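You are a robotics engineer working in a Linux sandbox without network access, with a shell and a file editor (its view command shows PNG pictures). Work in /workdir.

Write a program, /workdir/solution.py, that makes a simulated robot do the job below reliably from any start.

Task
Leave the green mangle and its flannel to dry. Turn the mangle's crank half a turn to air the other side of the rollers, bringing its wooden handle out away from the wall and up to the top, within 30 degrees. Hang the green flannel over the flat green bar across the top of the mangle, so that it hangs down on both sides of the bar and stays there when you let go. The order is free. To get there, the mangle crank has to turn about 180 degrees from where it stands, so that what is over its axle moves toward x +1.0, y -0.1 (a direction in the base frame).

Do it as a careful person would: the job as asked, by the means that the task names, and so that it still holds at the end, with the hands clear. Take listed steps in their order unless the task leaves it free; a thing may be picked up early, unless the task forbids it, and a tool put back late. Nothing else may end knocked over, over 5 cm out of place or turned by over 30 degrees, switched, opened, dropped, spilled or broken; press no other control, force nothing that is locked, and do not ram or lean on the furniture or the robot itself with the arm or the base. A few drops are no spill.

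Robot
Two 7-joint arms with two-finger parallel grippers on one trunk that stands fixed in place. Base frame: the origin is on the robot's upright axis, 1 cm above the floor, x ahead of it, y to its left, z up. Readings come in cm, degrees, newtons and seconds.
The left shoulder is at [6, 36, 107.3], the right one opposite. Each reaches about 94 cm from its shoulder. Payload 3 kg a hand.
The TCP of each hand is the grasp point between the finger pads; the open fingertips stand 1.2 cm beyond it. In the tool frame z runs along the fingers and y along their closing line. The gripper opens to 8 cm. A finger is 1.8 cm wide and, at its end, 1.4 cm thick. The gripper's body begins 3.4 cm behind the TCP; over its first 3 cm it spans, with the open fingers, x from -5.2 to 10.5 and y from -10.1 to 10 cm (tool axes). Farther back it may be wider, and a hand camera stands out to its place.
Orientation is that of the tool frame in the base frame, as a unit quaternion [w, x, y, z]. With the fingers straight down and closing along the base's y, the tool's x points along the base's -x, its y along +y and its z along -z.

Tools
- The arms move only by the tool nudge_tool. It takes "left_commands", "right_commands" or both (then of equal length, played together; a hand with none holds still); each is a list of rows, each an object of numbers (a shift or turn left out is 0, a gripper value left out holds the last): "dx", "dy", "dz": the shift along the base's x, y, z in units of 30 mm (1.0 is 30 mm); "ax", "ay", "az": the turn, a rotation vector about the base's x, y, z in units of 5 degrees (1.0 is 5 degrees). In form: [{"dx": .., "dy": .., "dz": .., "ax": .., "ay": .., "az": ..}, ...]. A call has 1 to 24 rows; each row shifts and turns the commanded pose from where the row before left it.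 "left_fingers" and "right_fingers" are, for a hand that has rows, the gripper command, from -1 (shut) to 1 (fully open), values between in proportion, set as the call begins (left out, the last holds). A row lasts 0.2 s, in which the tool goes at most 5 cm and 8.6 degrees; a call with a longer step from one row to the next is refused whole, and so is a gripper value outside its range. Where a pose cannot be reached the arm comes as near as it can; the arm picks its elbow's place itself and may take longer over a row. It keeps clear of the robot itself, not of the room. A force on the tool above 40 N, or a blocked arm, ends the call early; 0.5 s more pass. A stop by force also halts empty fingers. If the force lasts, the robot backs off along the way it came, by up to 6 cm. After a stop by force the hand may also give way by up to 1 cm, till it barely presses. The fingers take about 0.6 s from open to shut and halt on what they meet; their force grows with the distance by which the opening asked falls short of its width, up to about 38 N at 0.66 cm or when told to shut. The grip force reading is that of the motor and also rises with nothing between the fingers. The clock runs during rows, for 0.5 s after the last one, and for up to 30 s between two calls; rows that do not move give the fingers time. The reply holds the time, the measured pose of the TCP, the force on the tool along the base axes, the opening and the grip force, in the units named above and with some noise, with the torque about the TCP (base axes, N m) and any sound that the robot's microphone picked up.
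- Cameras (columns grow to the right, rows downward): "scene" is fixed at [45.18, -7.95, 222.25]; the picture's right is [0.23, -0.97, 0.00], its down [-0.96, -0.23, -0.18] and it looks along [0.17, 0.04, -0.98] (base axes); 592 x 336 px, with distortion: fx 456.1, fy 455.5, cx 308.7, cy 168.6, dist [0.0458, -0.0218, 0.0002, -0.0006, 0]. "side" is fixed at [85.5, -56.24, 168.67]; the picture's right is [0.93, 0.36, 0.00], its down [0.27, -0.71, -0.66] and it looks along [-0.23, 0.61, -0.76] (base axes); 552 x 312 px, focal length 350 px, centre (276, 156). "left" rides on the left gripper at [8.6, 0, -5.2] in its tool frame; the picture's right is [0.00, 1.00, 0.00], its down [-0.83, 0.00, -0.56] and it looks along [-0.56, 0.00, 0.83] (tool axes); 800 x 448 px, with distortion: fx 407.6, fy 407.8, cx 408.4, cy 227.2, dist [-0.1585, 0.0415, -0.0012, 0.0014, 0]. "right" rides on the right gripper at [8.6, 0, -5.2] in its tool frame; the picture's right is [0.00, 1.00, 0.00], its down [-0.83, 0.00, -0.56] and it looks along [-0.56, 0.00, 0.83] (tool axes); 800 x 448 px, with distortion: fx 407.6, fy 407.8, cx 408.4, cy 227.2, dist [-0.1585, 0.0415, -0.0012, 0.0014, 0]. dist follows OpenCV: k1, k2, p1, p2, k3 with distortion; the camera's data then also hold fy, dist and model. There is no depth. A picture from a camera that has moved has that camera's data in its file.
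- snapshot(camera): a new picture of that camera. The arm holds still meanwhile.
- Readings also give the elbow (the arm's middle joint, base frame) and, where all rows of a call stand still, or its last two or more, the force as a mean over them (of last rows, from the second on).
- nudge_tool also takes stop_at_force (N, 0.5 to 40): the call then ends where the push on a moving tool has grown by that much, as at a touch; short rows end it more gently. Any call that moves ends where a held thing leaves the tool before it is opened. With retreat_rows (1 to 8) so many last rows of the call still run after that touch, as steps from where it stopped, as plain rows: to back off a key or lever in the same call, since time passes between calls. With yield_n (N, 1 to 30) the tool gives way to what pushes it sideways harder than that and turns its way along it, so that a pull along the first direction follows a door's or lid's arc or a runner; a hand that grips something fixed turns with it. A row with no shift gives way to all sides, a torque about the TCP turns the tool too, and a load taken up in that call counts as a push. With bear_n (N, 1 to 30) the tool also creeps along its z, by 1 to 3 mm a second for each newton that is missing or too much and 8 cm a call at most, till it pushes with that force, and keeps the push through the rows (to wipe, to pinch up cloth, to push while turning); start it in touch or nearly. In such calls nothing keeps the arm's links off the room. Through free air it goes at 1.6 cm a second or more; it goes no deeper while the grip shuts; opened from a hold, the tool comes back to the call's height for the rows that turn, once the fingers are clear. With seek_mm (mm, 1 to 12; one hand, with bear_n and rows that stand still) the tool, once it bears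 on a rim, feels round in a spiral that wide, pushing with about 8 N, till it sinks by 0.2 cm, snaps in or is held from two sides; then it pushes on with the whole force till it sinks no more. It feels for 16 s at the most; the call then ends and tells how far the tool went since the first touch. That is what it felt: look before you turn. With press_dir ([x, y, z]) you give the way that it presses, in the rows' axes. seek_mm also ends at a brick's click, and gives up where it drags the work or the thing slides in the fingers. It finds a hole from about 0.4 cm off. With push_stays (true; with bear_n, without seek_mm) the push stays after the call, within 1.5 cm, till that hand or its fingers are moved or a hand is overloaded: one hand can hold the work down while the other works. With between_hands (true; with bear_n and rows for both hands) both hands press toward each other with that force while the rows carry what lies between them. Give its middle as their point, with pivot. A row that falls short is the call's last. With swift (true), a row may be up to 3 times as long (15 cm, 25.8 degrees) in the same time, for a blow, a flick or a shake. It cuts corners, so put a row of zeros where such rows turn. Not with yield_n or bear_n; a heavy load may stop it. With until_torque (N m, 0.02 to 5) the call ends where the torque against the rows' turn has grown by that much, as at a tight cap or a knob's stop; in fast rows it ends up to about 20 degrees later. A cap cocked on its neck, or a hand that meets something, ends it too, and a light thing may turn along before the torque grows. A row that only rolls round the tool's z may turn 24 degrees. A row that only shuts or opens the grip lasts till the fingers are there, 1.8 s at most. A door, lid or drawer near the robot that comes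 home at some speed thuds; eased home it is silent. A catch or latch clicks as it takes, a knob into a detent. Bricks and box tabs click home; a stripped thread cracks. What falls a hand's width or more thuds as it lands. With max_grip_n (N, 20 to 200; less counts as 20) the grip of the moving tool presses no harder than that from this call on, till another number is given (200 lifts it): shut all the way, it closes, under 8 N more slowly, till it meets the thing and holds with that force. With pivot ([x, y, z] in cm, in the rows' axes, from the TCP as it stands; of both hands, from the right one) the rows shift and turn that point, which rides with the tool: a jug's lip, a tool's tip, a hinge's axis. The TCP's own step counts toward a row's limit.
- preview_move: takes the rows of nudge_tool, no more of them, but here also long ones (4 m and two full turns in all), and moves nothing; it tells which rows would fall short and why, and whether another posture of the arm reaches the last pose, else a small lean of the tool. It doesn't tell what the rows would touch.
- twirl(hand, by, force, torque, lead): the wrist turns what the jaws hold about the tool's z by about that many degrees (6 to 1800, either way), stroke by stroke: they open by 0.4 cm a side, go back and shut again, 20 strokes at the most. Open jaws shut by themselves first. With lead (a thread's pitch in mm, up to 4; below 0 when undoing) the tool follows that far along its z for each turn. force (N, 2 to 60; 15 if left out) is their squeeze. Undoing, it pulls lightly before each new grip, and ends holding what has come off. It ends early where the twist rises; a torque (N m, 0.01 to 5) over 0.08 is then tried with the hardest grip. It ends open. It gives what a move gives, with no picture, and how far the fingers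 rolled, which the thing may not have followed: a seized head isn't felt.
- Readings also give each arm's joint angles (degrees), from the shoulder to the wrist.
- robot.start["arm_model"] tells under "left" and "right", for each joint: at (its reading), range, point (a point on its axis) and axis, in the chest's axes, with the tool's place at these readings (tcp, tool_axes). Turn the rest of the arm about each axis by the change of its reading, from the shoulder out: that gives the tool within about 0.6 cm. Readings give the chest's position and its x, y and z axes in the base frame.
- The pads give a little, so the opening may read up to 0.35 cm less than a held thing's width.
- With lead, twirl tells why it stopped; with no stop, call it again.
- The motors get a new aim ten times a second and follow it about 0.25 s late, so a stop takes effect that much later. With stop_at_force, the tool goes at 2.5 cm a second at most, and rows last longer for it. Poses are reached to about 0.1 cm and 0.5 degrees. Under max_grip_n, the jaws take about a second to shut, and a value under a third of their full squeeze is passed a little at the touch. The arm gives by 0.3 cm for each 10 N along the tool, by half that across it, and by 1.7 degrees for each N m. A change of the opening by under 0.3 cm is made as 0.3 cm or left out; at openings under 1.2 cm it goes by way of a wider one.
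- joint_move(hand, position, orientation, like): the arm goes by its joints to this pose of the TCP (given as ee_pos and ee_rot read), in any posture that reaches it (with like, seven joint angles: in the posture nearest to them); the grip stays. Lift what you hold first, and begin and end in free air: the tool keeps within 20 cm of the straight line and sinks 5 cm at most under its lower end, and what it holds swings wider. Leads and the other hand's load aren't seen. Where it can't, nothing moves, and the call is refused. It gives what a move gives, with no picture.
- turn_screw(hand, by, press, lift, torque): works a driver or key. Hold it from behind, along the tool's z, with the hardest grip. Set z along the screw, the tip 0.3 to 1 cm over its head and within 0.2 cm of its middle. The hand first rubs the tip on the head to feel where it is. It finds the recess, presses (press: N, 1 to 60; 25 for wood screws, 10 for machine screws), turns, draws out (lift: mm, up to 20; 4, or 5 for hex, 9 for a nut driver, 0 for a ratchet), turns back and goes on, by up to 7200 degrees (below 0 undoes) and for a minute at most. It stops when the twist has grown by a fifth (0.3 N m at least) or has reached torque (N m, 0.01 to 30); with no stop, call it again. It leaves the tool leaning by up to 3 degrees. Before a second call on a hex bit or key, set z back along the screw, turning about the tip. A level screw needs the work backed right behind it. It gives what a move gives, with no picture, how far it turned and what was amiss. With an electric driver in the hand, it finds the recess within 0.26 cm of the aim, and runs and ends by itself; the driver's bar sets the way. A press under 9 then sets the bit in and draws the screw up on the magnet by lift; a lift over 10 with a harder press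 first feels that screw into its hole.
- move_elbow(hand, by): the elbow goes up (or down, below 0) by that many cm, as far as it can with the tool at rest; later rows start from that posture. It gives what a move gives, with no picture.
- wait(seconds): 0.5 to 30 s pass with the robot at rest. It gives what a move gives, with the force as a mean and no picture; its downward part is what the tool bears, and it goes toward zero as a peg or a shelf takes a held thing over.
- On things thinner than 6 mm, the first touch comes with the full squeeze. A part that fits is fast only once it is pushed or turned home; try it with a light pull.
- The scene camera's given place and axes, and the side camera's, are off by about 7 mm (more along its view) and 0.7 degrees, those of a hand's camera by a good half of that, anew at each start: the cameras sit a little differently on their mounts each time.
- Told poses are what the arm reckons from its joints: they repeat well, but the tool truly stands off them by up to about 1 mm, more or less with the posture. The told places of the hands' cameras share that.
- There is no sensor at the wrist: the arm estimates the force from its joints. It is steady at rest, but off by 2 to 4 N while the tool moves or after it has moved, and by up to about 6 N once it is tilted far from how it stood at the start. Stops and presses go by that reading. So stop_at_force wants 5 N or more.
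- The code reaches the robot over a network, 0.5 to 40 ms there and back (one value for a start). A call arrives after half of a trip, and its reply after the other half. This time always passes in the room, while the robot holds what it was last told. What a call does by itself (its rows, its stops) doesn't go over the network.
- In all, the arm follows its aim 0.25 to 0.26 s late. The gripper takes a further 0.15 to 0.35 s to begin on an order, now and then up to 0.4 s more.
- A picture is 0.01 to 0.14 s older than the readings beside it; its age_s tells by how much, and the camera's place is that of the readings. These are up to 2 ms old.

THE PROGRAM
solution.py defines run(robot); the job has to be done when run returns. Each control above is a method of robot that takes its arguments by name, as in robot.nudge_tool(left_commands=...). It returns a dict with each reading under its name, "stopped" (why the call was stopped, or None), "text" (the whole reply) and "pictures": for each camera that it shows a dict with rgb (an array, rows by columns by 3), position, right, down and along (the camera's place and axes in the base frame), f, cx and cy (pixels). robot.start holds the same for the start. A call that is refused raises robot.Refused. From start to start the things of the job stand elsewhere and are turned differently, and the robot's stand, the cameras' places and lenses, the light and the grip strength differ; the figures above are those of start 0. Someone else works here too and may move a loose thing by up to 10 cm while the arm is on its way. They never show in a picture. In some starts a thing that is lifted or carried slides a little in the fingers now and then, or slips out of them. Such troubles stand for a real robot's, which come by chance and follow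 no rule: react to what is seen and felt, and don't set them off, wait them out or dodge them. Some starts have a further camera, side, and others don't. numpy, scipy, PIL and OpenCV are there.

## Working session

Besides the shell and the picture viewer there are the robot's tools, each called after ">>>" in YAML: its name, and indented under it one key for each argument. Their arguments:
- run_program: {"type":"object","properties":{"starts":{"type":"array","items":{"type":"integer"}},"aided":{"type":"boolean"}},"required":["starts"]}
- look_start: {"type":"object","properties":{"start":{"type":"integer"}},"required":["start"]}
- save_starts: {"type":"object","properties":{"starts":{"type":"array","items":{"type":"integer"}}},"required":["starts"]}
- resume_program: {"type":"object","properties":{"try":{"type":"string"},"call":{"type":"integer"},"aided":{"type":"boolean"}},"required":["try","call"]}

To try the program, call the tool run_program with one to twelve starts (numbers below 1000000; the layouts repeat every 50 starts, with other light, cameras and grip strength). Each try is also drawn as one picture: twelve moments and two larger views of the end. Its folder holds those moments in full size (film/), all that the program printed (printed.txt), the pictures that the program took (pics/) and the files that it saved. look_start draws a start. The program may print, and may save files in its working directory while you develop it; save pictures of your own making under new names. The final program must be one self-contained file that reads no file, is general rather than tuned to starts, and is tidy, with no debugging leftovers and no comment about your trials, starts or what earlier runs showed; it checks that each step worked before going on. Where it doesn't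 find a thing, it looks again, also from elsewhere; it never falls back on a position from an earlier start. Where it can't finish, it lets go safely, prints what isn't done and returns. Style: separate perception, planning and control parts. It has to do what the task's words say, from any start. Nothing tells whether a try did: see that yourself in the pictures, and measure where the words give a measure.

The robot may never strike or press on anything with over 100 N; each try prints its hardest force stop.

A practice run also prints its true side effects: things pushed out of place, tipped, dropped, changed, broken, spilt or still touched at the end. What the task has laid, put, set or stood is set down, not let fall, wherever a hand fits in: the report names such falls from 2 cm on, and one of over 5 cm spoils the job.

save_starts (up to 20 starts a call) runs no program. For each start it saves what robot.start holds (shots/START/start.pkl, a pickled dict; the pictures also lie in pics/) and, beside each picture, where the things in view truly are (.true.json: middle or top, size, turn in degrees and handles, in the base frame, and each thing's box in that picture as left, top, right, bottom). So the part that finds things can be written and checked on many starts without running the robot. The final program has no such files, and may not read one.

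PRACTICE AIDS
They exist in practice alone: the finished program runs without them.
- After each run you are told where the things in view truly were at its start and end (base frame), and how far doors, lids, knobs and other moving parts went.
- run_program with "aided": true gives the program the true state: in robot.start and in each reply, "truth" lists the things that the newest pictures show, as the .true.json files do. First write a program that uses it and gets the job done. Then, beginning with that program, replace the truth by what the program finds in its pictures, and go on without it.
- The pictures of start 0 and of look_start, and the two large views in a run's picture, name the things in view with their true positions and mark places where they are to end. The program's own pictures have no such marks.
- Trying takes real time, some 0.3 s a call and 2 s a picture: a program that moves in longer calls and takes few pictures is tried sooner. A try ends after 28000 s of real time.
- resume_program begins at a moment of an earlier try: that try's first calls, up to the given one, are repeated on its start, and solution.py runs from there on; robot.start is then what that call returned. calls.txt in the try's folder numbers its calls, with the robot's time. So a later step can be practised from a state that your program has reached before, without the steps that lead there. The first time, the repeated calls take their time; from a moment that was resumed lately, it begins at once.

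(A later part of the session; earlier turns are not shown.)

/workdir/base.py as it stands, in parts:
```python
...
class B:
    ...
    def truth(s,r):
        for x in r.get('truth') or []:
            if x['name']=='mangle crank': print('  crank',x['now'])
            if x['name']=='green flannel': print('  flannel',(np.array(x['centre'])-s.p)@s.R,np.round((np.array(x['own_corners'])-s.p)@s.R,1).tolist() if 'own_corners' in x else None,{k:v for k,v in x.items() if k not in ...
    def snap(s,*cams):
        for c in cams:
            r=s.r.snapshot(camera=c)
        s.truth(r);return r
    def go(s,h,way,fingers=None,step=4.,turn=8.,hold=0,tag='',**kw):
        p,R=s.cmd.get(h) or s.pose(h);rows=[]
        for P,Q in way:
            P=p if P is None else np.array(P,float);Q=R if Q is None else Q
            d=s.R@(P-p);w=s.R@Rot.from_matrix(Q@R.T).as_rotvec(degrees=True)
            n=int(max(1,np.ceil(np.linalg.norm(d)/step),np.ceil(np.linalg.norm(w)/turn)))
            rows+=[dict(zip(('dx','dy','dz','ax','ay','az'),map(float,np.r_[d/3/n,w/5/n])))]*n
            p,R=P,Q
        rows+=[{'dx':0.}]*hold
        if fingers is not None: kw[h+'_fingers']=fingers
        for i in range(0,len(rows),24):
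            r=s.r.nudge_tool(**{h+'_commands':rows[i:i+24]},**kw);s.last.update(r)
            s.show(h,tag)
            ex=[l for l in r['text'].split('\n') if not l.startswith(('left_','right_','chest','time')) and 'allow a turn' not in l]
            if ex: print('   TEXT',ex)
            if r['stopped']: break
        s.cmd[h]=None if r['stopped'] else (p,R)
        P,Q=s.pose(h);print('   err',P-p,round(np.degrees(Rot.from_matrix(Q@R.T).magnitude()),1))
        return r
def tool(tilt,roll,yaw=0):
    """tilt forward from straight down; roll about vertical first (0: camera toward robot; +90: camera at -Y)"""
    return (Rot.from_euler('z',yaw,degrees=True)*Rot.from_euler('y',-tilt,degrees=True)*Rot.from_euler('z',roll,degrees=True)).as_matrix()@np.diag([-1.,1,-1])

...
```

View /workdir/v/a.png

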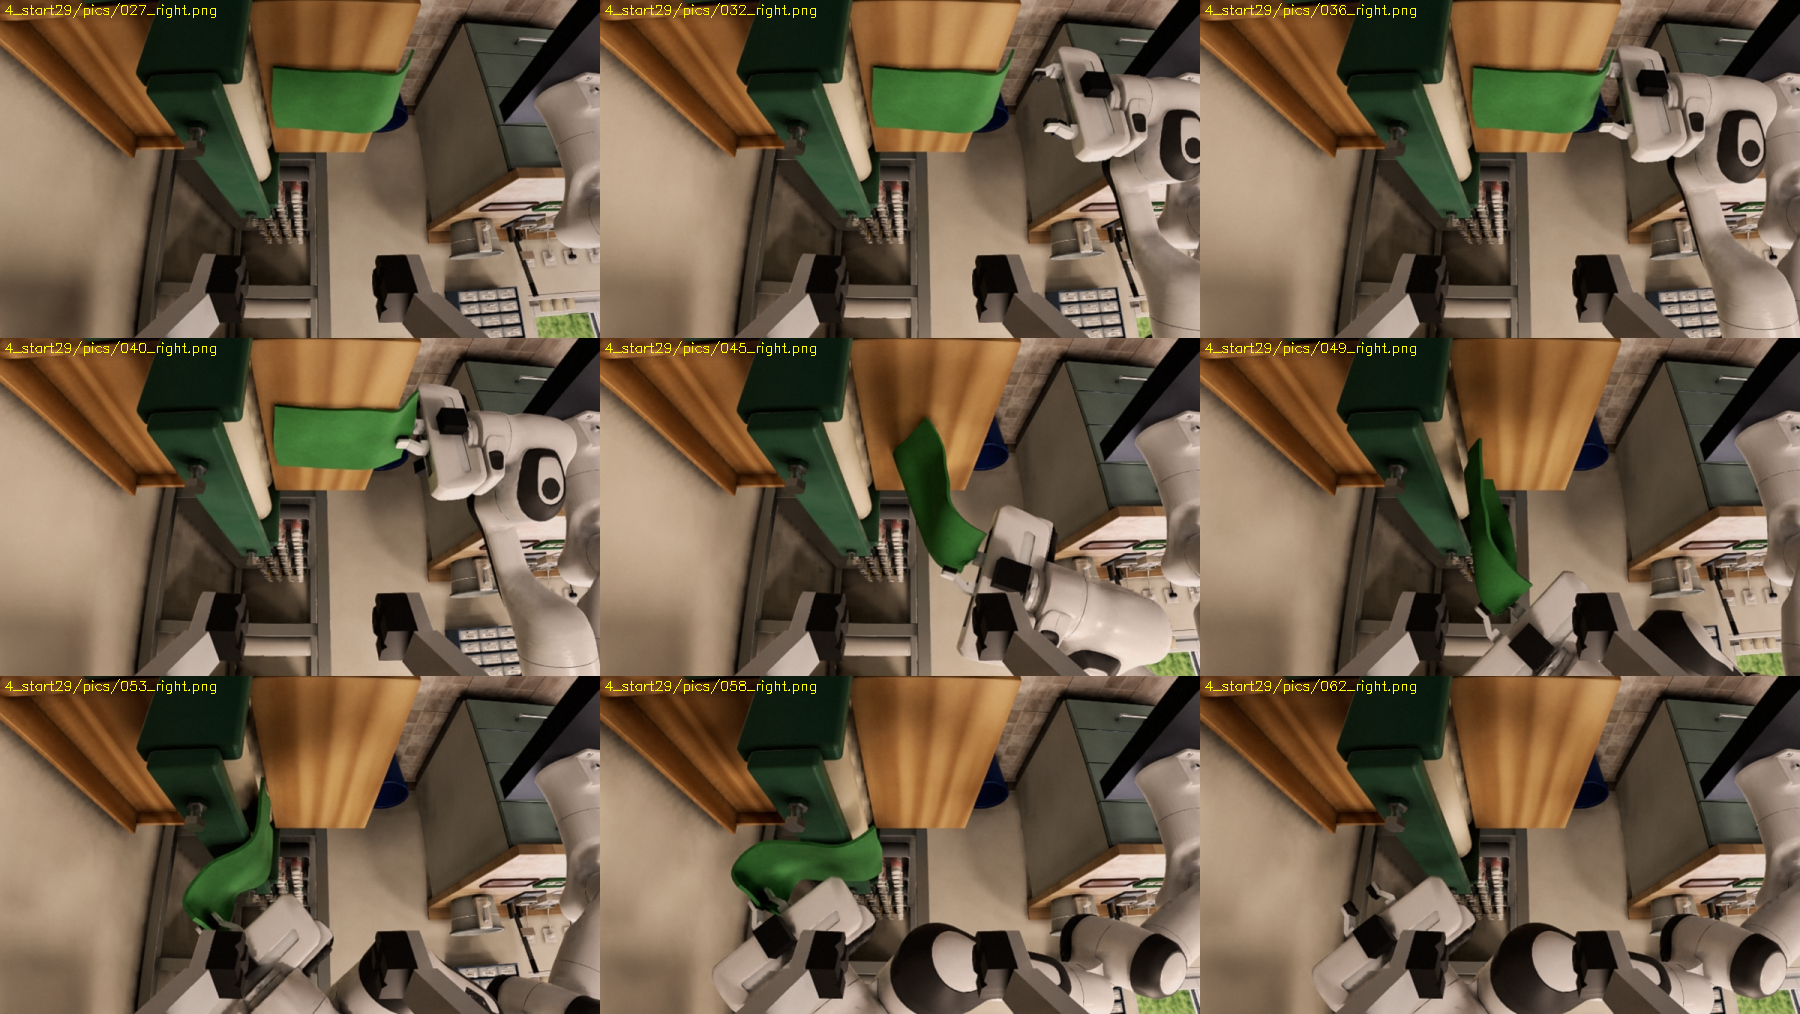

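View /workdir/v/b.png

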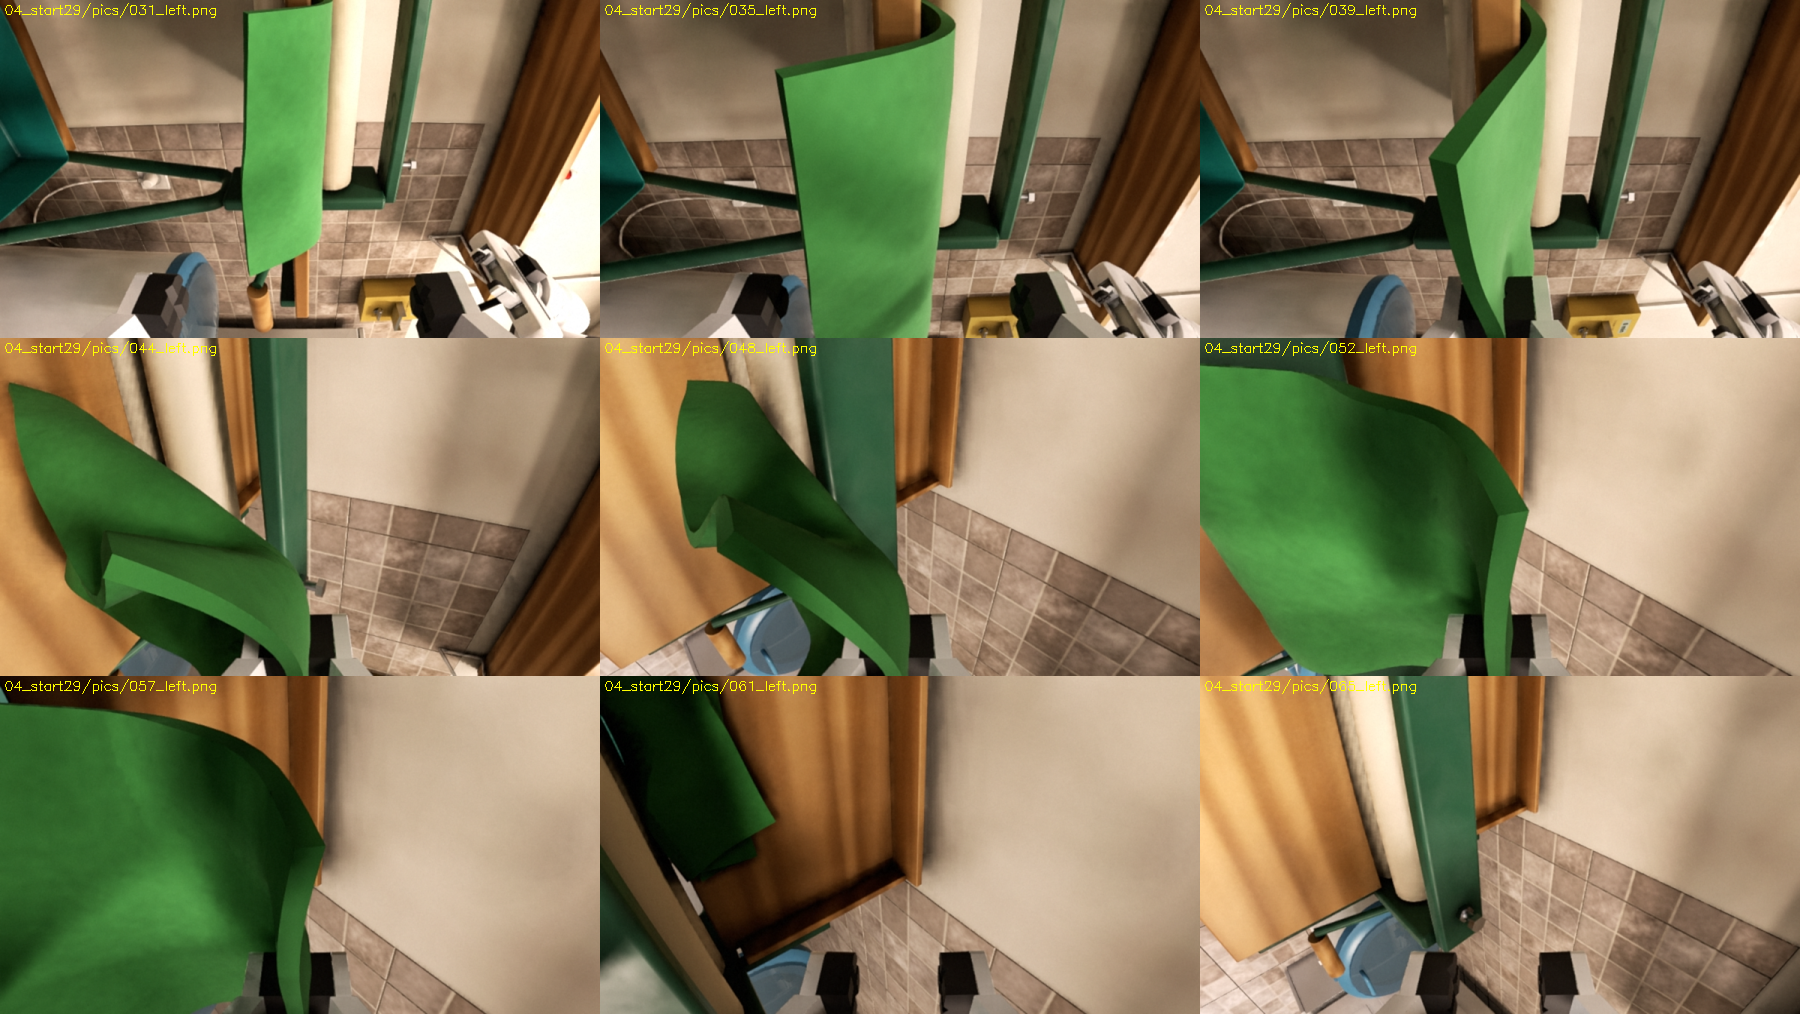

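```bash
cd /workdir; sed -i "s/and 'allow a turn' not in l\]/and 'allow a turn' not in l and 'stops so far' not in l]/" base.py
cat base.py - > solution.py <<'E'
def run(robot):
    b=B(robot);b.truth(robot.start)
    Q=tool(75,90);z=Q[:,2];H=lambda a:np.array([-14*np.sin(np.radians(a)),-31.5,-14*np.cos(np.radians(a))])
    b.go('right',[([-22,-34,20],tool(55,90)),(H(0)-10*z,Q)])
    b.snap('right')
    b.go('right',[(H(0),Q)],fingers=0.4,step=2)
    for a0 in range(0,180,45):
        b.go('right',[],fingers=-1,hold=1,max_grip_n=30)
        b.go('right',[(H(a0+a),tool(75-a,90)) for a in range(5,46,5)],tag='TURN')
        b.go('right',[],fingers=0.15,hold=1)
        if a0<135: b.go('right',[(None,Q)])
    b.go('right',[(H(180)-8*tool(30,90)[:,2],None),([-14,-30,26],tool(35,90,50))])
    b.snap('right','left')
    Q=tool(90,-90)
    b.go('left',[([-32,0,25],tool(45,-90)),([-32,0,2],Q)])
    b.snap('left','right')
    b.go('left',[([-25,0,2],Q)],step=2)
    b.go('left',[],fingers=-1,hold=1)
    b.snap('left','right')
    b.go('left',[([-23,0,12],Q),([-16,0,22],tool(70,-90))],step=2)
    b.snap('right')
    b.go('left',[([-8,0,26],tool(45,-90))],step=2)
    b.snap('right')
    b.go('left',[([1,0,24.5],tool(40,-90))],step=2)
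    b.snap('right')
    b.go('left',[([5.5,0,20.5],tool(35,-90))],step=1)
    b.snap('right')
    b.go('left',[],fingers=-0.5,hold=1)
    b.snap('left','right')
    b.go('left',[([4,0,26],tool(40,-90)),([-10,0,32],None)],step=2)
    b.snap('left','right')
E
```

```text
(no output)
```

>>> run_program:
  starts: [0,1,2,3,4,5,6,7,16,28,29,34]
  aided: true

```text
start 0: the program ran to its end; ended at 61 s after 42 calls; force stops 0; side effects: none; picture: runs/005_start0/film.png
truly, at the start (base frame, cm): mangle crank middle [80.2, 5.1, 87.1], turned to 0.0 degrees (shut 0.0, open 360.0); green flannel middle [64.7, 8.7, 90.7], its own corners [[55.0, 2.1, 86.9], [74.1, -0.2, 91.1], [76.1, 14.7, 91.1], [55.7, 16.9, 88.4]], 100% lying open; mangle top roller middle [80.4, 7.3, 94.4], turned to 0.0 degrees (shut 0.0, open 360.0); cotton pads pack middle [76.5, 53.2, 122.7], turned -93.0 degrees; cotton pads pack middle [76.6, 53.2, 120.5], turned -93.0 degrees; blue duster middle [94.1, -51.2, 144.3], its own corners [[102.2, -43.6, 144.3], [87.5, -42.9, 144.7], [86.3, -58.5, 144.3], [101.1, -59.3, 144.3]], 100% lying open; cotton pads pack middle [82.1, 52.9, 120.5], turned -94.0 degrees; cotton pads pack middle [82.2, 52.9, 122.7], turned -95.0 degrees
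truly, at the end (base frame, cm): mangle crank middle [80.2, 5.1, 88.9], turned to 179.3 degrees (shut 0.0, open 360.0); green flannel middle [79.7, 7.9, 100.9], its own corners [[85.8, -0.8, 101.5], [76.0, 0.8, 93.4], [76.8, 15.6, 93.8], [86.8, 14.0, 101.0]], 53% lying open; mangle top roller middle [80.4, 7.3, 94.4], turned to 179.3 degrees (shut 0.0, open 360.0)
truly, parts that move: mangle crank turns from 0 (shut) to 360 (open) degrees: 0 at the start, 0 to 179.3 on the way, 179.3 at the end; mangle top roller turns from 0 (shut) to 360 (open) degrees: 0 at the start, 0 to 179.3 on the way, 179.3 at the end; spin dryer lid turns from 0 (shut) to 100 (open) degrees: -0 at the start, -0 to -0 on the way, -0 at the end; spin dryer switch turns from 0 (shut) to 20 (open) degrees: -0 at the start, -0 to -0 on the way, -0 at the end
op None []
   err [-0.13 -0.   -0.04] 0.1
  crank 179.3
  flannel [-15.85   0.03   2.8 ] [[-25.5, -7.2, -0.8], [-5.7, -7.9, 3.1], [-5.1, 7.1, 3.1], [-26.3, 6.7, 1.4]] {'top_z': 91.8, 'lies_open': 1.0}
 left t 52.2 p [-16.12   0.02  21.99] z [ 0.94  0.   -0.34] y [ 0.34 -0.    0.94] F [-1.88 -0.35  1.4 ] T [-0.03  0.19 -0.01] w 0.26 37.6 q [-0.5, 3.4, 26.5, 122.7, -124.6, 25.4, 43.4] stop None []
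   err [-0.12  0.02 -0.01] 0.3
  crank 179.3
  flannel [-13.78   0.5   12.9 ] [[-19.9, -1.8, 18.2], [-10.5, -7.3, 3.1], [-10.6, 7.6, 3.1], [-17.6, 6.6, 22.8]] {'top_z': 110.8, 'lies_open': 0.41}
 left t 53.8 p [-8.15 -0.01 26.11] z [ 0.71 -0.   -0.7 ] y [ 0.7  -0.    0.71] F [ 0.09 -2.4  -0.9 ] T [ 0.22 -0.07  0.03] w 0.26 38.2 q [-5.8, 14.0, 30.5, 106.4, -50.0, 24.7, -34.1] stop None []
   err [-0.15 -0.01  0.11] 0.3
  crank 179.3
  flannel [-7.04  0.24 16.3 ] [[-13.2, -1.0, 24.0], [-6.3, -6.2, 5.7], [-6.8, 5.9, 5.5], [-10.6, 6.3, 25.5]] {'top_z': 114.8, 'lies_open': 0.3}
 left t 55.5 p [ 0.8   0.03 24.52] z [ 0.65 -0.   -0.76] y [ 0.76 -0.    0.65] F [-0.16 -0.51  1.  ] T [ 0.15  0.04 -0.06] w 0.26 38.1 q [-3.5, 32.8, 32.8, 82.5, -47.1, 36.4, -45.0] stop None []
   err [-0.2   0.03  0.02] 0.3
  crank 179.3
  flannel [-1.95  0.55 15.9 ] [[1.1, -7.8, 24.5], [-4.2, -6.6, 5.8], [-4.1, 8.2, 6.3], [0.4, 6.7, 26.0]] {'top_z': 114.0, 'lies_open': 0.33}
 left t 57.4 p [ 5.26  0.05 20.56] z [ 0.58 -0.   -0.81] y [ 0.81 -0.01  0.58] F [-0.75 -1.87  1.3 ] T [ 0.18 -0.01  0.06] w 0.26 38.1 q [1.0, 45.7, 32.0, 65.7, -44.8, 44.1, -52.3] stop None []
   err [-0.24  0.05  0.06] 0.5
  crank 179.3
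  flannel [-0.34  0.47 15.4 ] [[5.7, -7.9, 20.3], [-4.3, -7.0, 7.9], [-5.0, 7.9, 8.1], [5.9, 6.5, 22.3]] {'top_z': 110.3, 'lies_open': 0.53}
 left t 58.5 p [ 5.26  0.03 20.55] z [ 0.57 -0.   -0.82] y [ 0.82 -0.    0.57] F [-0.85 -0.67  0.4 ] T [ 0.12  0.08 -0.05] w 1.97 0.1 q [1.1, 46.0, 32.2, 65.2, -44.3, 44.7, -52.7] stop None []
   err [-0.24  0.03  0.05] 0.4
  crank 179.3
  flannel [-0.85  0.53 12.9 ] [[5.6, -7.6, 13.2], [-4.0, -6.8, 5.4], [-4.2, 8.0, 5.8], [5.6, 7.2, 12.9]] {'top_z': 104.9, 'lies_open': 0.53}
 left t 61.3 p [-10.17   0.02  31.91] z [ 0.64  0.   -0.77] y [ 0.77 -0.    0.64] F [ 1.25 -1.81  1.4 ] T [0.24 0.22 0.03] w 1.97 0.1 q [-11.3, 8.6, 38.0, 104.2, -32.9, 34.8, -48.6] stop None []
   err [-0.17  0.02 -0.09] 0.3
  crank 179.3
  flannel [-0.75  0.54 12.9 ] [[6.0, -7.6, 13.5], [-3.9, -6.8, 5.4], [-4.3, 8.0, 5.8], [5.8, 7.2, 13.0]] {'top_z': 104.9, 'lies_open': 0.53}

start 1: the program ran to its end; ended at 61 s after 42 calls; force stops 0; side effects: none; picture: runs/005_start1/film.png
truly, at the start (base frame, cm): mangle crank middle [74.7, 10.7, 87.5], turned to 0.0 degrees (shut 0.0, open 360.0); green flannel middle [59.0, 13.4, 91.1], its own corners [[49.7, 6.1, 87.3], [69.0, 5.1, 91.5], [70.0, 20.1, 91.5], [49.5, 21.0, 88.8]], 100% lying open; mangle top roller middle [74.7, 13.0, 94.8], turned to 0.0 degrees (shut 0.0, open 360.0); cotton pads pack middle [84.8, 58.4, 123.1], turned -91.0 degrees; cotton pads crate middle [76.4, 63.0, 121.7], turned -91.0 degrees
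truly, at the end (base frame, cm): mangle crank middle [74.7, 10.7, 89.3], turned to 179.2 degrees (shut 0.0, open 360.0); green flannel middle [73.8, 13.8, 101.7], its own corners [[80.0, 5.5, 100.0], [69.9, 6.5, 95.4], [69.8, 21.4, 95.9], [79.4, 20.3, 99.4]], 52% lying open; mangle top roller middle [74.7, 13.0, 94.8], turned to 179.2 degrees (shut 0.0, open 360.0)
truly, parts that move: mangle crank turns from 0 (shut) to 360 (open) degrees: 0 at the start, 0 to 179.2 on the way, 179.2 at the end; mangle top roller turns from 0 (shut) to 360 (open) degrees: 0 at the start, 0 to 179.2 on the way, 179.2 at the end; spin dryer lid turns from 0 (shut) to 100 (open) degrees: -0 at the start, -0 to -0 on the way, -0 at the end; spin dryer switch turns from 0 (shut) to 20 (open) degrees: -0 at the start, -0 to -0 on the way, -0 at the end
4, 81.3] stop None []
   err [-0.04  0.08  0.05] 0.2
  crank 179.2
  flannel [-15.8    0.09   2.8 ] [[-25.6, -7.1, -0.6], [-5.6, -8.0, 3.1], [-5.0, 7.0, 3.1], [-26.3, 6.8, 1.6]] {'top_z': 92.2, 'lies_open': 1.0}
 left t 52.4 p [-16.     0.15  22.08] z [ 0.94  0.   -0.34] y [0.34 0.   0.94] F [-0.91  0.79 -3.4 ] T [ 0.07 -0.15 -0.25] w 0.27 44.0 q [21.4, -8.9, 3.1, 135.8, -123.0, 26.7, 44.9] stop None []
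   err [-0.    0.15  0.08] 0.2
  crank 179.2
  flannel [-13.81   0.62  13.1 ] [[-19.7, -1.6, 18.3], [-10.6, -6.9, 3.1], [-11.4, 7.7, 3.2], [-17.5, 6.8, 23.1]] {'top_z': 111.5, 'lies_open': 0.4}
 left t 53.9 p [-8.03  0.12 26.17] z [ 0.71 -0.   -0.71] y [0.71 0.   0.71] F [-2.82  1.66 -2.3 ] T [-0.14 -0.21 -0.44] w 0.27 43.8 q [20.0, 0.0, -0.3, 121.9, -43.2, 19.5, -34.8] stop None []
   err [-0.03  0.12  0.17] 0.2
  crank 179.2
  flannel [-7.1   0.31 16.4 ] [[-13.0, -1.6, 23.9], [-6.7, -5.7, 5.8], [-7.4, 5.7, 5.7], [-10.9, 6.1, 25.4]] {'top_z': 115.5, 'lies_open': 0.29}
 left t 55.5 p [ 0.9   0.09 24.69] z [ 0.64  0.   -0.76] y [0.76 0.   0.64] F [-1.82  1.38 -3.7 ] T [ 0.11 -0.28 -0.34] w 0.27 44.1 q [17.0, 15.2, 1.6, 103.3, -28.4, 25.3, -50.3] stop None []
   err [-0.1   0.09  0.19] 0.1
  crank 179.2
  flannel [-1.91  0.67 16.3 ] [[1.2, -7.8, 24.9], [-3.9, -6.4, 6.0], [-3.9, 8.4, 6.6], [0.3, 6.7, 26.4]] {'top_z': 114.8, 'lies_open': 0.33}
 left t 57.5 p [ 5.44  0.14 20.62] z [ 0.57 -0.   -0.82] y [0.82 0.   0.57] F [-0.21  0.7  -2.2 ] T [ 0.21  0.16 -0.36] w 0.27 44.0 q [14.5, 25.8, 3.9, 91.7, -22.5, 30.4, -56.9] stop None []
   err [-0.06  0.14  0.12] 0.1
  crank 179.2
  flannel [-0.11  0.6  15.5 ] [[5.9, -7.7, 20.7], [-4.3, -6.8, 8.0], [-4.9, 8.0, 8.2], [5.8, 6.7, 22.6]] {'top_z': 111.0, 'lies_open': 0.55}
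 left t 58.5 p [ 5.44  0.11 20.63] z [ 0.57  0.   -0.82] y [ 0.82 -0.    0.57] F [-0.8   0.19 -1.4 ] T [ 0.26  0.23 -0.29] w 1.98 0.0 q [14.5, 25.9, 4.0, 91.6, -22.5, 30.7, -57.0] stop None []
   err [-0.06  0.11  0.13] 0.1
  crank 179.2
  flannel [-1.01  0.79 13.3 ] [[2.9, -7.5, 11.3], [-4.1, -6.6, 7.2], [-4.6, 8.3, 7.5], [3.3, 7.4, 10.9]] {'top_z': 105.4, 'lies_open': 0.41}
 left t 61.3 p [-10.07   0.07  32.  ] z [ 0.64  0.   -0.77] y [ 0.77 -0.    0.64] F [-0.11  1.1  -1.9 ] T [-0.04  0.14 -0.25] w 1.98 0.1 q [17.7, -5.7, 4.8, 118.9, -26.3, 31.6, -49.8] stop None []
   err [-0.07  0.07  0.  ] 0.1
  crank 179.2
  flannel [-0.91  0.79 13.3 ] [[5.4, -7.4, 11.6], [-4.7, -6.6, 7.0], [-5.0, 8.3, 7.5], [4.6, 7.4, 11.0]] {'top_z': 105.4, 'lies_open': 0.52}

start 2: the program ran to its end; ended at 59 s after 42 calls; force stops 0; side effects: none; picture: runs/005_start2/film.png
truly, at the start (base frame, cm): mangle crank middle [70.2, 20.0, 89.1], turned to 0.0 degrees (shut 0.0, open 360.0); green flannel middle [54.3, 20.6, 92.6], its own corners [[46.0, 12.2, 88.9], [65.3, 13.6, 93.1], [64.3, 28.6, 93.1], [43.9, 26.9, 90.4]], 100% lying open; cotton pads pack middle [57.3, 66.5, 124.7], turned -82.0 degrees; cotton pads pack middle [62.9, 67.2, 124.7], turned -84.0 degrees; mangle top roller middle [69.9, 22.2, 96.4], turned to 0.0 degrees (shut 0.0, open 360.0); cotton pads pack middle [68.4, 67.8, 124.7], turned -85.0 degrees; cotton pads crate middle [65.1, 72.0, 123.2], turned -83.0 degrees
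truly, at the end (base frame, cm): mangle crank middle [70.2, 20.0, 90.9], turned to 179.8 degrees (shut 0.0, open 360.0); green flannel middle [68.9, 22.8, 103.2], its own corners [[76.1, 15.4, 101.6], [66.0, 15.1, 97.0], [63.9, 29.9, 97.4], [73.6, 30.0, 101.0]], 53% lying open; mangle top roller middle [69.9, 22.2, 96.4], turned to 179.8 degrees (shut 0.0, open 360.0)
truly, parts that move: mangle crank turns from 0 (shut) to 360 (open) degrees: 0 at the start, 0 to 179.8 on the way, 179.8 at the end; mangle top roller turns from 0 (shut) to 360 (open) degrees: 0 at the start, 0 to 179.8 on the way, 179.8 at the end; spin dryer lid turns from 0 (shut) to 100 (open) degrees: -0 at the start, -0 to -0 on the way, -0 at the end; spin dryer switch turns from 0 (shut) to 20 (open) degrees: -0 at the start, -0 to -0 on the way, -0 at the end
] stop None []
   err [-0.08 -0.09  0.04] 0.2
  crank 179.8
  flannel [-15.89   0.15   2.8 ] [[-25.4, -7.0, -0.9], [-5.7, -7.9, 3.1], [-5.0, 7.1, 3.1], [-26.4, 6.7, 1.6]] {'top_z': 93.7, 'lies_open': 1.0}
 left t 49.7 p [-16.06  -0.04  22.11] z [ 0.94 -0.   -0.33] y [ 0.33 -0.    0.94] F [ 1.    0.79 -1.8 ] T [-0.19  0.18 -0.02] w 0.27 37.2 q [-2.0, -23.9, 20.3, 146.5, -117.1, 21.2, 44.8] stop None []
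   err [-0.06 -0.04  0.11] 0.5
  crank 179.8
  flannel [-13.82   0.62  13.1 ] [[-19.7, -1.8, 18.2], [-10.6, -6.8, 3.1], [-11.7, 7.8, 3.1], [-17.6, 6.7, 23.1]] {'top_z': 113.1, 'lies_open': 0.39}
 left t 51.3 p [-8.1  -0.03 26.04] z [ 0.71 -0.   -0.71] y [0.71 0.   0.71] F [ 0.13 -0.62 -0.9 ] T [-0.07  0.11 -0.13] w 0.27 37.1 q [7.4, -12.9, 6.7, 134.1, -40.7, 20.4, -35.1] stop None []
   err [-0.1  -0.03  0.04] 0.2
  crank 179.8
  flannel [-7.11  0.33 16.3 ] [[-13.2, -1.6, 23.8], [-6.6, -5.9, 5.7], [-7.0, 5.9, 5.6], [-10.8, 6.2, 25.4]] {'top_z': 116.9, 'lies_open': 0.29}
 left t 53.0 p [ 0.91 -0.03 24.56] z [ 0.65 -0.   -0.76] y [0.76 0.   0.65] F [ 0.33 -0.64 -0.3 ] T [ 0.01  0.09 -0.1 ] w 0.27 37.0 q [7.7, 2.6, 4.5, 117.7, -30.9, 23.9, -46.9] stop None []
   err [-0.09 -0.03  0.06] 0.4
  crank 179.8
  flannel [-1.93  0.73 16.1 ] [[1.3, -7.8, 24.5], [-4.3, -6.5, 6.0], [-4.2, 8.3, 6.4], [0.3, 6.7, 26.2]] {'top_z': 116.2, 'lies_open': 0.33}
 left t 54.9 p [ 5.46 -0.05 20.53] z [ 0.58  0.   -0.81] y [ 0.81 -0.    0.58] F [ 0.27 -0.23 -0.8 ] T [-0.03 -0.04 -0.01] w 0.27 36.2 q [6.6, 12.8, 4.9, 108.5, -25.6, 26.9, -52.7] stop None []
   err [-0.04 -0.05  0.03] 0.5
  crank 179.8
  flannel [-0.13  0.62 15.5 ] [[6.1, -7.8, 20.4], [-4.3, -6.6, 7.9], [-4.8, 8.1, 8.2], [5.8, 6.6, 22.5]] {'top_z': 112.5, 'lies_open': 0.53}
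 left t 56.0 p [ 5.47 -0.05 20.54] z [ 0.57  0.   -0.82] y [ 0.82 -0.    0.57] F [ 0.98 -0.22 -0.9 ] T [-0.04  0.1  -0.04] w 1.97 0.0 q [6.5, 12.9, 5.1, 108.2, -25.1, 27.6, -53.2] stop None []
   err [-0.03 -0.05  0.04] 0.3
  crank 179.8
  flannel [-1.02  0.72 13.2 ] [[4.9, -7.5, 11.4], [-4.3, -6.5, 7.0], [-5.2, 8.4, 7.5], [3.7, 7.3, 10.8]] {'top_z': 107.0, 'lies_open': 0.5}
 left t 58.8 p [-10.05  -0.03  31.99] z [ 0.64  0.   -0.77] y [ 0.77 -0.    0.64] F [ 1.17  0.57 -1.  ] T [-0.05  0.15 -0.09] w 1.97 0.0 q [10.3, -18.2, 6.8, 129.5, -24.2, 33.8, -49.9] stop None []
   err [-0.05 -0.03 -0.01] 0.1
  crank 179.8
  flannel [-0.92  0.71 13.2 ] [[5.4, -7.5, 11.6], [-4.7, -6.6, 7.0], [-5.1, 8.3, 7.4], [4.6, 7.3, 11.0]] {'top_z': 107.0, 'lies_open': 0.53}

start 3: the program ran to its end; ended at 59 s after 42 calls; force stops 0; side effects: none; picture: runs/005_start3/film.png
truly, at the start (base frame, cm): mangle crank middle [72.6, 9.6, 88.5], turned to 0.0 degrees (shut 0.0, open 360.0); green flannel middle [56.9, 12.0, 92.1], its own corners [[47.7, 4.5, 88.3], [67.0, 3.8, 92.5], [67.7, 18.8, 92.5], [47.3, 19.4, 89.8]], 100% lying open; cotton pads pack middle [65.0, 57.3, 124.1], turned -89.0 degrees; cotton pads pack middle [70.6, 57.4, 124.1], turned -90.0 degrees; mangle top roller middle [72.6, 11.9, 95.8], turned to 0.0 degrees (shut 0.0, open 360.0); cotton pads pack middle [76.1, 57.3, 124.1], turned -91.0 degrees
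truly, at the end (base frame, cm): mangle crank middle [72.6, 9.6, 90.3], turned to 180.0 degrees (shut 0.0, open 360.0); green flannel middle [72.6, 12.6, 102.8], its own corners [[78.7, 4.7, 99.8], [68.7, 5.1, 97.5], [68.2, 19.8, 97.8], [77.1, 19.4, 99.6]], 50% lying open; mangle top roller middle [72.6, 11.9, 95.8], turned to 180.0 degrees (shut 0.0, open 360.0)
truly, parts that move: mangle crank turns from 0 (shut) to 360 (open) degrees: 0 at the start, 0 to 180 on the way, 180 at the end; mangle top roller turns from 0 (shut) to 360 (open) degrees: 0 at the start, 0 to 180 on the way, 180 at the end; spin dryer lid turns from 0 (shut) to 100 (open) degrees: -0 at the start, -0 to -0 on the way, -0 at the end; spin dryer switch turns from 0 (shut) to 20 (open) degrees: -0 at the start, -0 to -0 on the way, -0 at the end
 79.6] stop None []
   err [0.04 0.01 0.04] 0.3
  crank 180.0
  flannel [-16.     0.11   2.8 ] [[-25.5, -6.9, -1.0], [-5.9, -8.0, 3.1], [-5.2, 7.0, 3.1], [-26.5, 6.7, 1.5]] {'top_z': 93.0, 'lies_open': 1.0}
 left t 49.6 p [-16.01  -0.    22.15] z [ 0.94 -0.   -0.34] y [ 0.34 -0.    0.94] F [ 2.17 -4.21  0.4 ] T [-0.2   0.08  0.38] w 0.29 31.0 q [26.3, -12.0, 1.5, 138.2, -115.7, 29.4, 39.4] stop None []
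   err [-0.01 -0.    0.15] 0.2
  crank 180.0
  flannel [-14.     0.39  12.9 ] [[-20.0, -2.0, 18.6], [-12.0, -6.2, 3.1], [-12.0, 7.2, 3.1], [-18.1, 6.2, 20.8]] {'top_z': 112.0, 'lies_open': 0.37}
 left t 51.2 p [-8.01 -0.03 26.08] z [ 0.71 -0.   -0.71] y [ 0.71 -0.    0.71] F [ 1.18 -2.81  0.3 ] T [-0.01  0.04  0.2 ] w 0.29 30.6 q [26.9, -2.8, -4.4, 123.3, -45.1, 23.0, -31.0] stop None []
   err [-0.01 -0.03  0.08] 0.2
  crank 180.0
  flannel [-7.1   0.35 16.3 ] [[-13.0, -1.8, 23.7], [-6.3, -6.1, 5.7], [-7.1, 5.8, 5.6], [-10.7, 6.2, 25.6]] {'top_z': 116.3, 'lies_open': 0.3}
 left t 52.7 p [ 0.99  0.   24.55] z [ 0.64 -0.   -0.76] y [ 0.76 -0.    0.64] F [-2.71 -1.98  2.  ] T [-0.18 -0.2   0.03] w 0.29 31.3 q [23.8, 12.3, -3.8, 106.0, -28.2, 26.4, -48.1] stop None []
   err [-0.01  0.    0.05] 0.3
  crank 180.0
  flannel [-1.9   0.61 16.1 ] [[1.0, -7.8, 24.7], [-4.1, -6.6, 6.0], [-3.8, 8.1, 6.4], [0.0, 6.7, 26.1]] {'top_z': 115.5, 'lies_open': 0.33}
 left t 54.6 p [ 5.42 -0.06 20.58] z [ 0.57 -0.   -0.82] y [ 0.82 -0.    0.57] F [-1.71 -1.99 -1.2 ] T [-0.2  -0.33  0.17] w 0.29 31.3 q [20.6, 22.4, -1.5, 95.4, -21.3, 30.4, -54.9] stop None []
   err [-0.08 -0.06  0.08] 0.1
  crank 180.0
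  flannel [ 0.   0.6 15.5] [[5.9, -7.8, 20.9], [-4.0, -6.7, 8.0], [-4.6, 8.0, 8.4], [5.8, 6.6, 22.5]] {'top_z': 111.9, 'lies_open': 0.53}
 left t 55.8 p [ 5.43 -0.04 20.55] z [ 0.57 -0.   -0.82] y [ 0.82 -0.    0.57] F [-1.71 -1.99 -0.6 ] T [-0.18 -0.24  0.19] w 1.98 0.0 q [20.6, 22.4, -1.5, 95.4, -21.3, 30.4, -54.8] stop None []
   err [-0.07 -0.04  0.05] 0.1
  crank 180.0
  flannel [-0.5  0.7 13.5] [[2.9, -7.3, 10.5], [-4.3, -6.8, 8.2], [-4.7, 7.9, 8.4], [2.7, 7.4, 10.3]] {'top_z': 106.5, 'lies_open': 0.47}
 left t 58.5 p [-9.99 -0.05 32.  ] z [ 0.64 -0.   -0.77] y [ 0.77 -0.    0.64] F [ 2.19 -1.51 -2.6 ] T [-0.15 -0.05  0.05] w 1.98 0.0 q [25.3, -8.0, -0.1, 119.6, -29.2, 34.9, -45.3] stop None []
   err [ 0.01 -0.05  0.  ] 0.1
  crank 180.0
  flannel [ 0.   0.7 13.4] [[6.1, -7.2, 10.4], [-3.9, -6.8, 8.1], [-4.3, 7.9, 8.4], [4.5, 7.5, 10.2]] {'top_z': 106.6, 'lies_open': 0.5}

start 4: the program ran to its end; ended at 57 s after 42 calls; force stops 1, the hardest at 52 N; side effects: mangle flannel is still touched; picture: runs/005_start4/film.png
truly, at the start (base frame, cm): mangle crank middle [78.6, 16.1, 87.2], turned to 0.0 degrees (shut 0.0, open 360.0); green flannel middle [62.8, 17.3, 90.7], its own corners [[54.1, 9.3, 87.0], [73.4, 10.0, 91.2], [73.0, 25.0, 91.2], [52.6, 24.1, 88.5]], 100% lying open; cotton pads pack middle [67.6, 63.1, 122.8], turned -85.0 degrees; mangle top roller middle [78.4, 18.3, 94.5], turned to 0.0 degrees (shut 0.0, open 360.0)
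truly, at the end (base frame, cm): mangle crank middle [78.6, 16.1, 89.0], turned to 180.2 degrees (shut 0.0, open 360.0); green flannel middle [65.3, 17.5, 91.8], its own corners [[57.8, 10.8, 91.2], [74.3, 10.2, 91.2], [73.9, 25.2, 91.2], [59.3, 22.9, 96.2]], 77% lying open; mangle top roller middle [78.4, 18.3, 94.5], turned to 180.2 degrees (shut 0.0, open 360.0); mini lotion bottle flip top middle [67.9, 60.9, 91.9], turned to -0.0 degrees (shut 0.0, open 150.0)
truly, parts that move: mangle crank turns from 0 (shut) to 360 (open) degrees: 0 at the start, 0 to 180.2 on the way, 180.2 at the end; mangle top roller turns from 0 (shut) to 360 (open) degrees: 0 at the start, 0 to 180.2 on the way, 180.2 at the end; spin dryer lid turns from 0 (shut) to 100 (open) degrees: -0 at the start, -0 to -0 on the way, -0 at the end; spin dryer switch turns from 0 (shut) to 20 (open) degrees: -0 at the start, -0 to -0 on the way, -0 at the end; mini lotion bottle flip top turns from 0 (shut) to 150 (open) degrees: -0 at the start, -0 to -0 on the way, -0 at the end
an: row 1 (row 1: joint 2, 6 at its end (1 is at the shoulder); short by 0.8 cm and 2.0 degrees)']
   err [-15.18  -0.03 -17.7 ] 42.6
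  crank 180.2
  flannel [-15.41   0.48   4.3 ] [[-25.7, -2.0, 3.4], [-5.8, -7.9, 3.1], [-5.0, 7.1, 3.1], [-25.3, 6.7, 7.2]] {'top_z': 96.5, 'lies_open': 0.93}
 left t 52.7 p [-20.58  -0.21   7.79] z [ 1.    0.05 -0.07] y [ 0.07 -0.    1.  ] F [ 3.47  0.84 -2.1 ] T [-0.1  -0.25 -0.26] w 0.28 42.9 q [-67.7, -98.9, 104.5, 150.6, 8.5, -32.5, 7.4] stop None []
   TEXT ['left hand out of reach, approached as far as the arm can: row 2 (row 2: joint 2, 6 at its end (1 is at the shoulder); short by 1.0 cm and 1.0 degrees)']
   err [-21.58  -0.21 -16.71] 46.1
  crank 180.2
  flannel [-14.72   0.33   4.1 ] [[-23.0, -2.4, 2.9], [-5.7, -7.9, 3.1], [-5.0, 7.1, 3.1], [-22.2, 6.6, 8.6]] {'top_z': 96.7, 'lies_open': 0.85}
 left t 54.7 p [-18.15  -0.37   5.2 ] z [ 0.98  0.05 -0.17] y [0.17 0.   0.98] F [-4.08  1.72  0.9 ] T [-0.02 -0.19 -0.29] w 0.28 42.4 q [-74.4, -94.2, 104.4, 145.7, 3.2, -34.3, 6.3] stop stopped in row 7 (left hand): the force on the tool passed its limit at 52 N (the readings are from after the stop); the commanded pose is now the measured one []
   TEXT ['stopped in row 7 (left hand): the force on the tool passed its limit at 52 N (the readings are from after the stop); the commanded pose is now the measured one']
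   err [-23.65  -0.37 -15.3 ] 45.0
  crank 180.2
  flannel [-13.13   0.11   3.6 ] [[-21.0, -5.8, 3.1], [-4.7, -7.8, 3.1], [-4.0, 7.2, 3.1], [-19.4, 5.7, 7.5]] {'top_z': 95.6, 'lies_open': 0.78}
 left t 56.7 p [-18.07  -0.38   5.78] z [ 0.98  0.05 -0.17] y [0.17 0.01 0.99] F [ 5.02  1.42 13.9 ] T [-0.23  0.05 -0.2 ] w 1.78 0.1 q [-74.4, -93.8, 103.6, 145.8, 2.5, -34.2, 6.7] stop None []
   err [ 0.08 -0.01  0.58] 0.4
  crank 180.2
  flannel [-13.12   0.21   3.7 ] [[-21.1, -5.9, 3.1], [-4.7, -7.8, 3.1], [-4.0, 7.2, 3.1], [-18.7, 6.2, 8.1]] {'top_z': 96.2, 'lies_open': 0.77}
 left t 57.4 p [-18.07  -0.38   5.78] z [ 0.98  0.05 -0.17] y [0.17 0.01 0.99] F [ 5.43  1.49 13.8 ] T [-0.22  0.03 -0.23] w 1.78 0.0 q [-74.4, -93.8, 103.6, 145.8, 2.5, -34.2, 6.7] stop None []
   TEXT ['left hand out of reach, approached as far as the arm can: row 1 (row 1: joint 6 at its end (1 is at the shoulder); short by 2.0 cm and 3.0 degrees)']
   err [ -8.07  -0.38 -26.22] 40.3
  crank 180.2
  flannel [-13.12   0.21   3.7 ] [[-21.1, -5.9, 3.1], [-4.7, -7.8, 3.1], [-4.0, 7.2, 3.1], [-18.7, 6.1, 8.1]] {'top_z': 96.2, 'lies_open': 0.77}

start 5: the program ran to its end; ended at 58 s after 42 calls; force stops 0; side effects: none; picture: runs/005_start5/film.png
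truly, at the start (base frame, cm): mangle crank middle [78.7, 11.9, 89.0], turned to 0.0 degrees (shut 0.0, open 360.0); green flannel middle [62.9, 13.1, 92.5], its own corners [[54.3, 5.0, 88.8], [73.6, 5.8, 92.9], [73.2, 20.8, 92.9], [52.7, 19.8, 90.2]], 100% lying open
truly, at the end (base frame, cm): mangle crank middle [78.7, 11.9, 90.7], turned to 179.3 degrees (shut 0.0, open 360.0); green flannel middle [78.6, 14.9, 103.2], its own corners [[85.2, 7.3, 100.2], [75.1, 7.3, 98.0], [73.5, 21.9, 98.3], [82.8, 21.9, 99.8]], 51% lying open; mangle top roller middle [78.6, 14.2, 96.2], turned to 179.3 degrees (shut 0.0, open 360.0)
truly, parts that move: mangle crank turns from 0 (shut) to 360 (open) degrees: 0 at the start, -0.1 to 179.3 on the way, 179.3 at the end; spin dryer lid turns from 0 (shut) to 100 (open) degrees: -0 at the start, -0 to -0 on the way, -0 at the end; mangle top roller turns from 0 (shut) to 360 (open) degrees: 0 at the start, -0.1 to 179.3 on the way, 179.3 at the end; spin dryer switch turns from 0 (shut) to 20 (open) degrees: -0 at the start, -0 to -0 on the way, -0 at the end
 69.4] stop None []
   err [ 0.01 -0.04  0.03] 0.3
  crank 179.3
  flannel [-15.95   0.08   2.8 ] [[-25.6, -7.2, -0.8], [-5.7, -8.0, 3.1], [-5.2, 7.0, 3.1], [-26.3, 6.7, 1.4]] {'top_z': 93.5, 'lies_open': 1.0}
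 left t 48.8 p [-15.94  -0.09  22.08] z [ 0.94  0.   -0.34] y [0.34 0.   0.94] F [-4.07  1.73  2.1 ] T [-0.21 -0.02 -0.21] w 0.3 26.9 q [-13.2, -4.5, 36.9, 128.6, -112.8, 27.7, 38.5] stop None []
   err [ 0.06 -0.09  0.08] 0.1
  crank 179.3
  flannel [-13.91   0.41  12.8 ] [[-19.9, -2.1, 18.4], [-11.5, -6.2, 3.1], [-11.8, 7.5, 3.1], [-18.1, 6.3, 20.8]] {'top_z': 112.3, 'lies_open': 0.37}
 left t 50.4 p [-7.99  0.04 26.06] z [ 0.71  0.   -0.71] y [ 0.71 -0.    0.71] F [-4.11  1.23  0.2 ] T [-0.32 -0.38 -0.15] w 0.3 27.1 q [-15.4, 6.9, 36.5, 112.0, -48.9, 28.1, -29.2] stop None []
   err [0.01 0.04 0.06] 0.2
  crank 179.3
  flannel [-6.99  0.36 16.3 ] [[-12.9, -2.2, 23.5], [-6.0, -6.1, 5.7], [-7.0, 6.0, 5.6], [-10.5, 6.5, 25.7]] {'top_z': 116.7, 'lies_open': 0.29}
 left t 52.0 p [ 0.98 -0.02 24.55] z [ 0.65 -0.   -0.76] y [ 0.76 -0.    0.65] F [-1.47  0.42 -0.6 ] T [-0.16 -0.14 -0.05] w 0.3 27.1 q [-13.5, 25.8, 37.9, 90.6, -50.1, 38.7, -37.2] stop None []
   err [-0.02 -0.02  0.05] 0.3
  crank 179.3
  flannel [-1.95  0.66 16.1 ] [[0.9, -7.8, 24.7], [-4.1, -6.4, 5.9], [-4.1, 8.3, 6.4], [0.3, 6.8, 26.1]] {'top_z': 115.9, 'lies_open': 0.33}
 left t 54.0 p [ 5.48 -0.03 20.48] z [ 0.57  0.   -0.82] y [ 0.82 -0.    0.57] F [-2.5  1.4 -0.5] T [-0.22 -0.35 -0.1 ] w 0.3 26.8 q [-9.4, 37.6, 36.4, 77.4, -48.5, 44.7, -43.2] stop None []
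   err [-0.02 -0.03 -0.02] 0.2
  crank 179.3
  flannel [ 0.05  0.6  15.5 ] [[5.6, -7.9, 20.6], [-4.1, -6.5, 8.0], [-4.6, 8.1, 8.4], [6.0, 6.6, 22.3]] {'top_z': 112.1, 'lies_open': 0.53}
 left t 55.1 p [ 5.5  -0.02 20.47] z [ 0.58  0.   -0.82] y [ 0.82 -0.    0.58] F [-2.62  1.11 -0.3 ] T [-0.19 -0.28 -0.02] w 2.0 0.0 q [-9.4, 37.6, 36.4, 77.4, -48.5, 44.7, -43.2] stop None []
   err [-0.   -0.02 -0.03] 0.2
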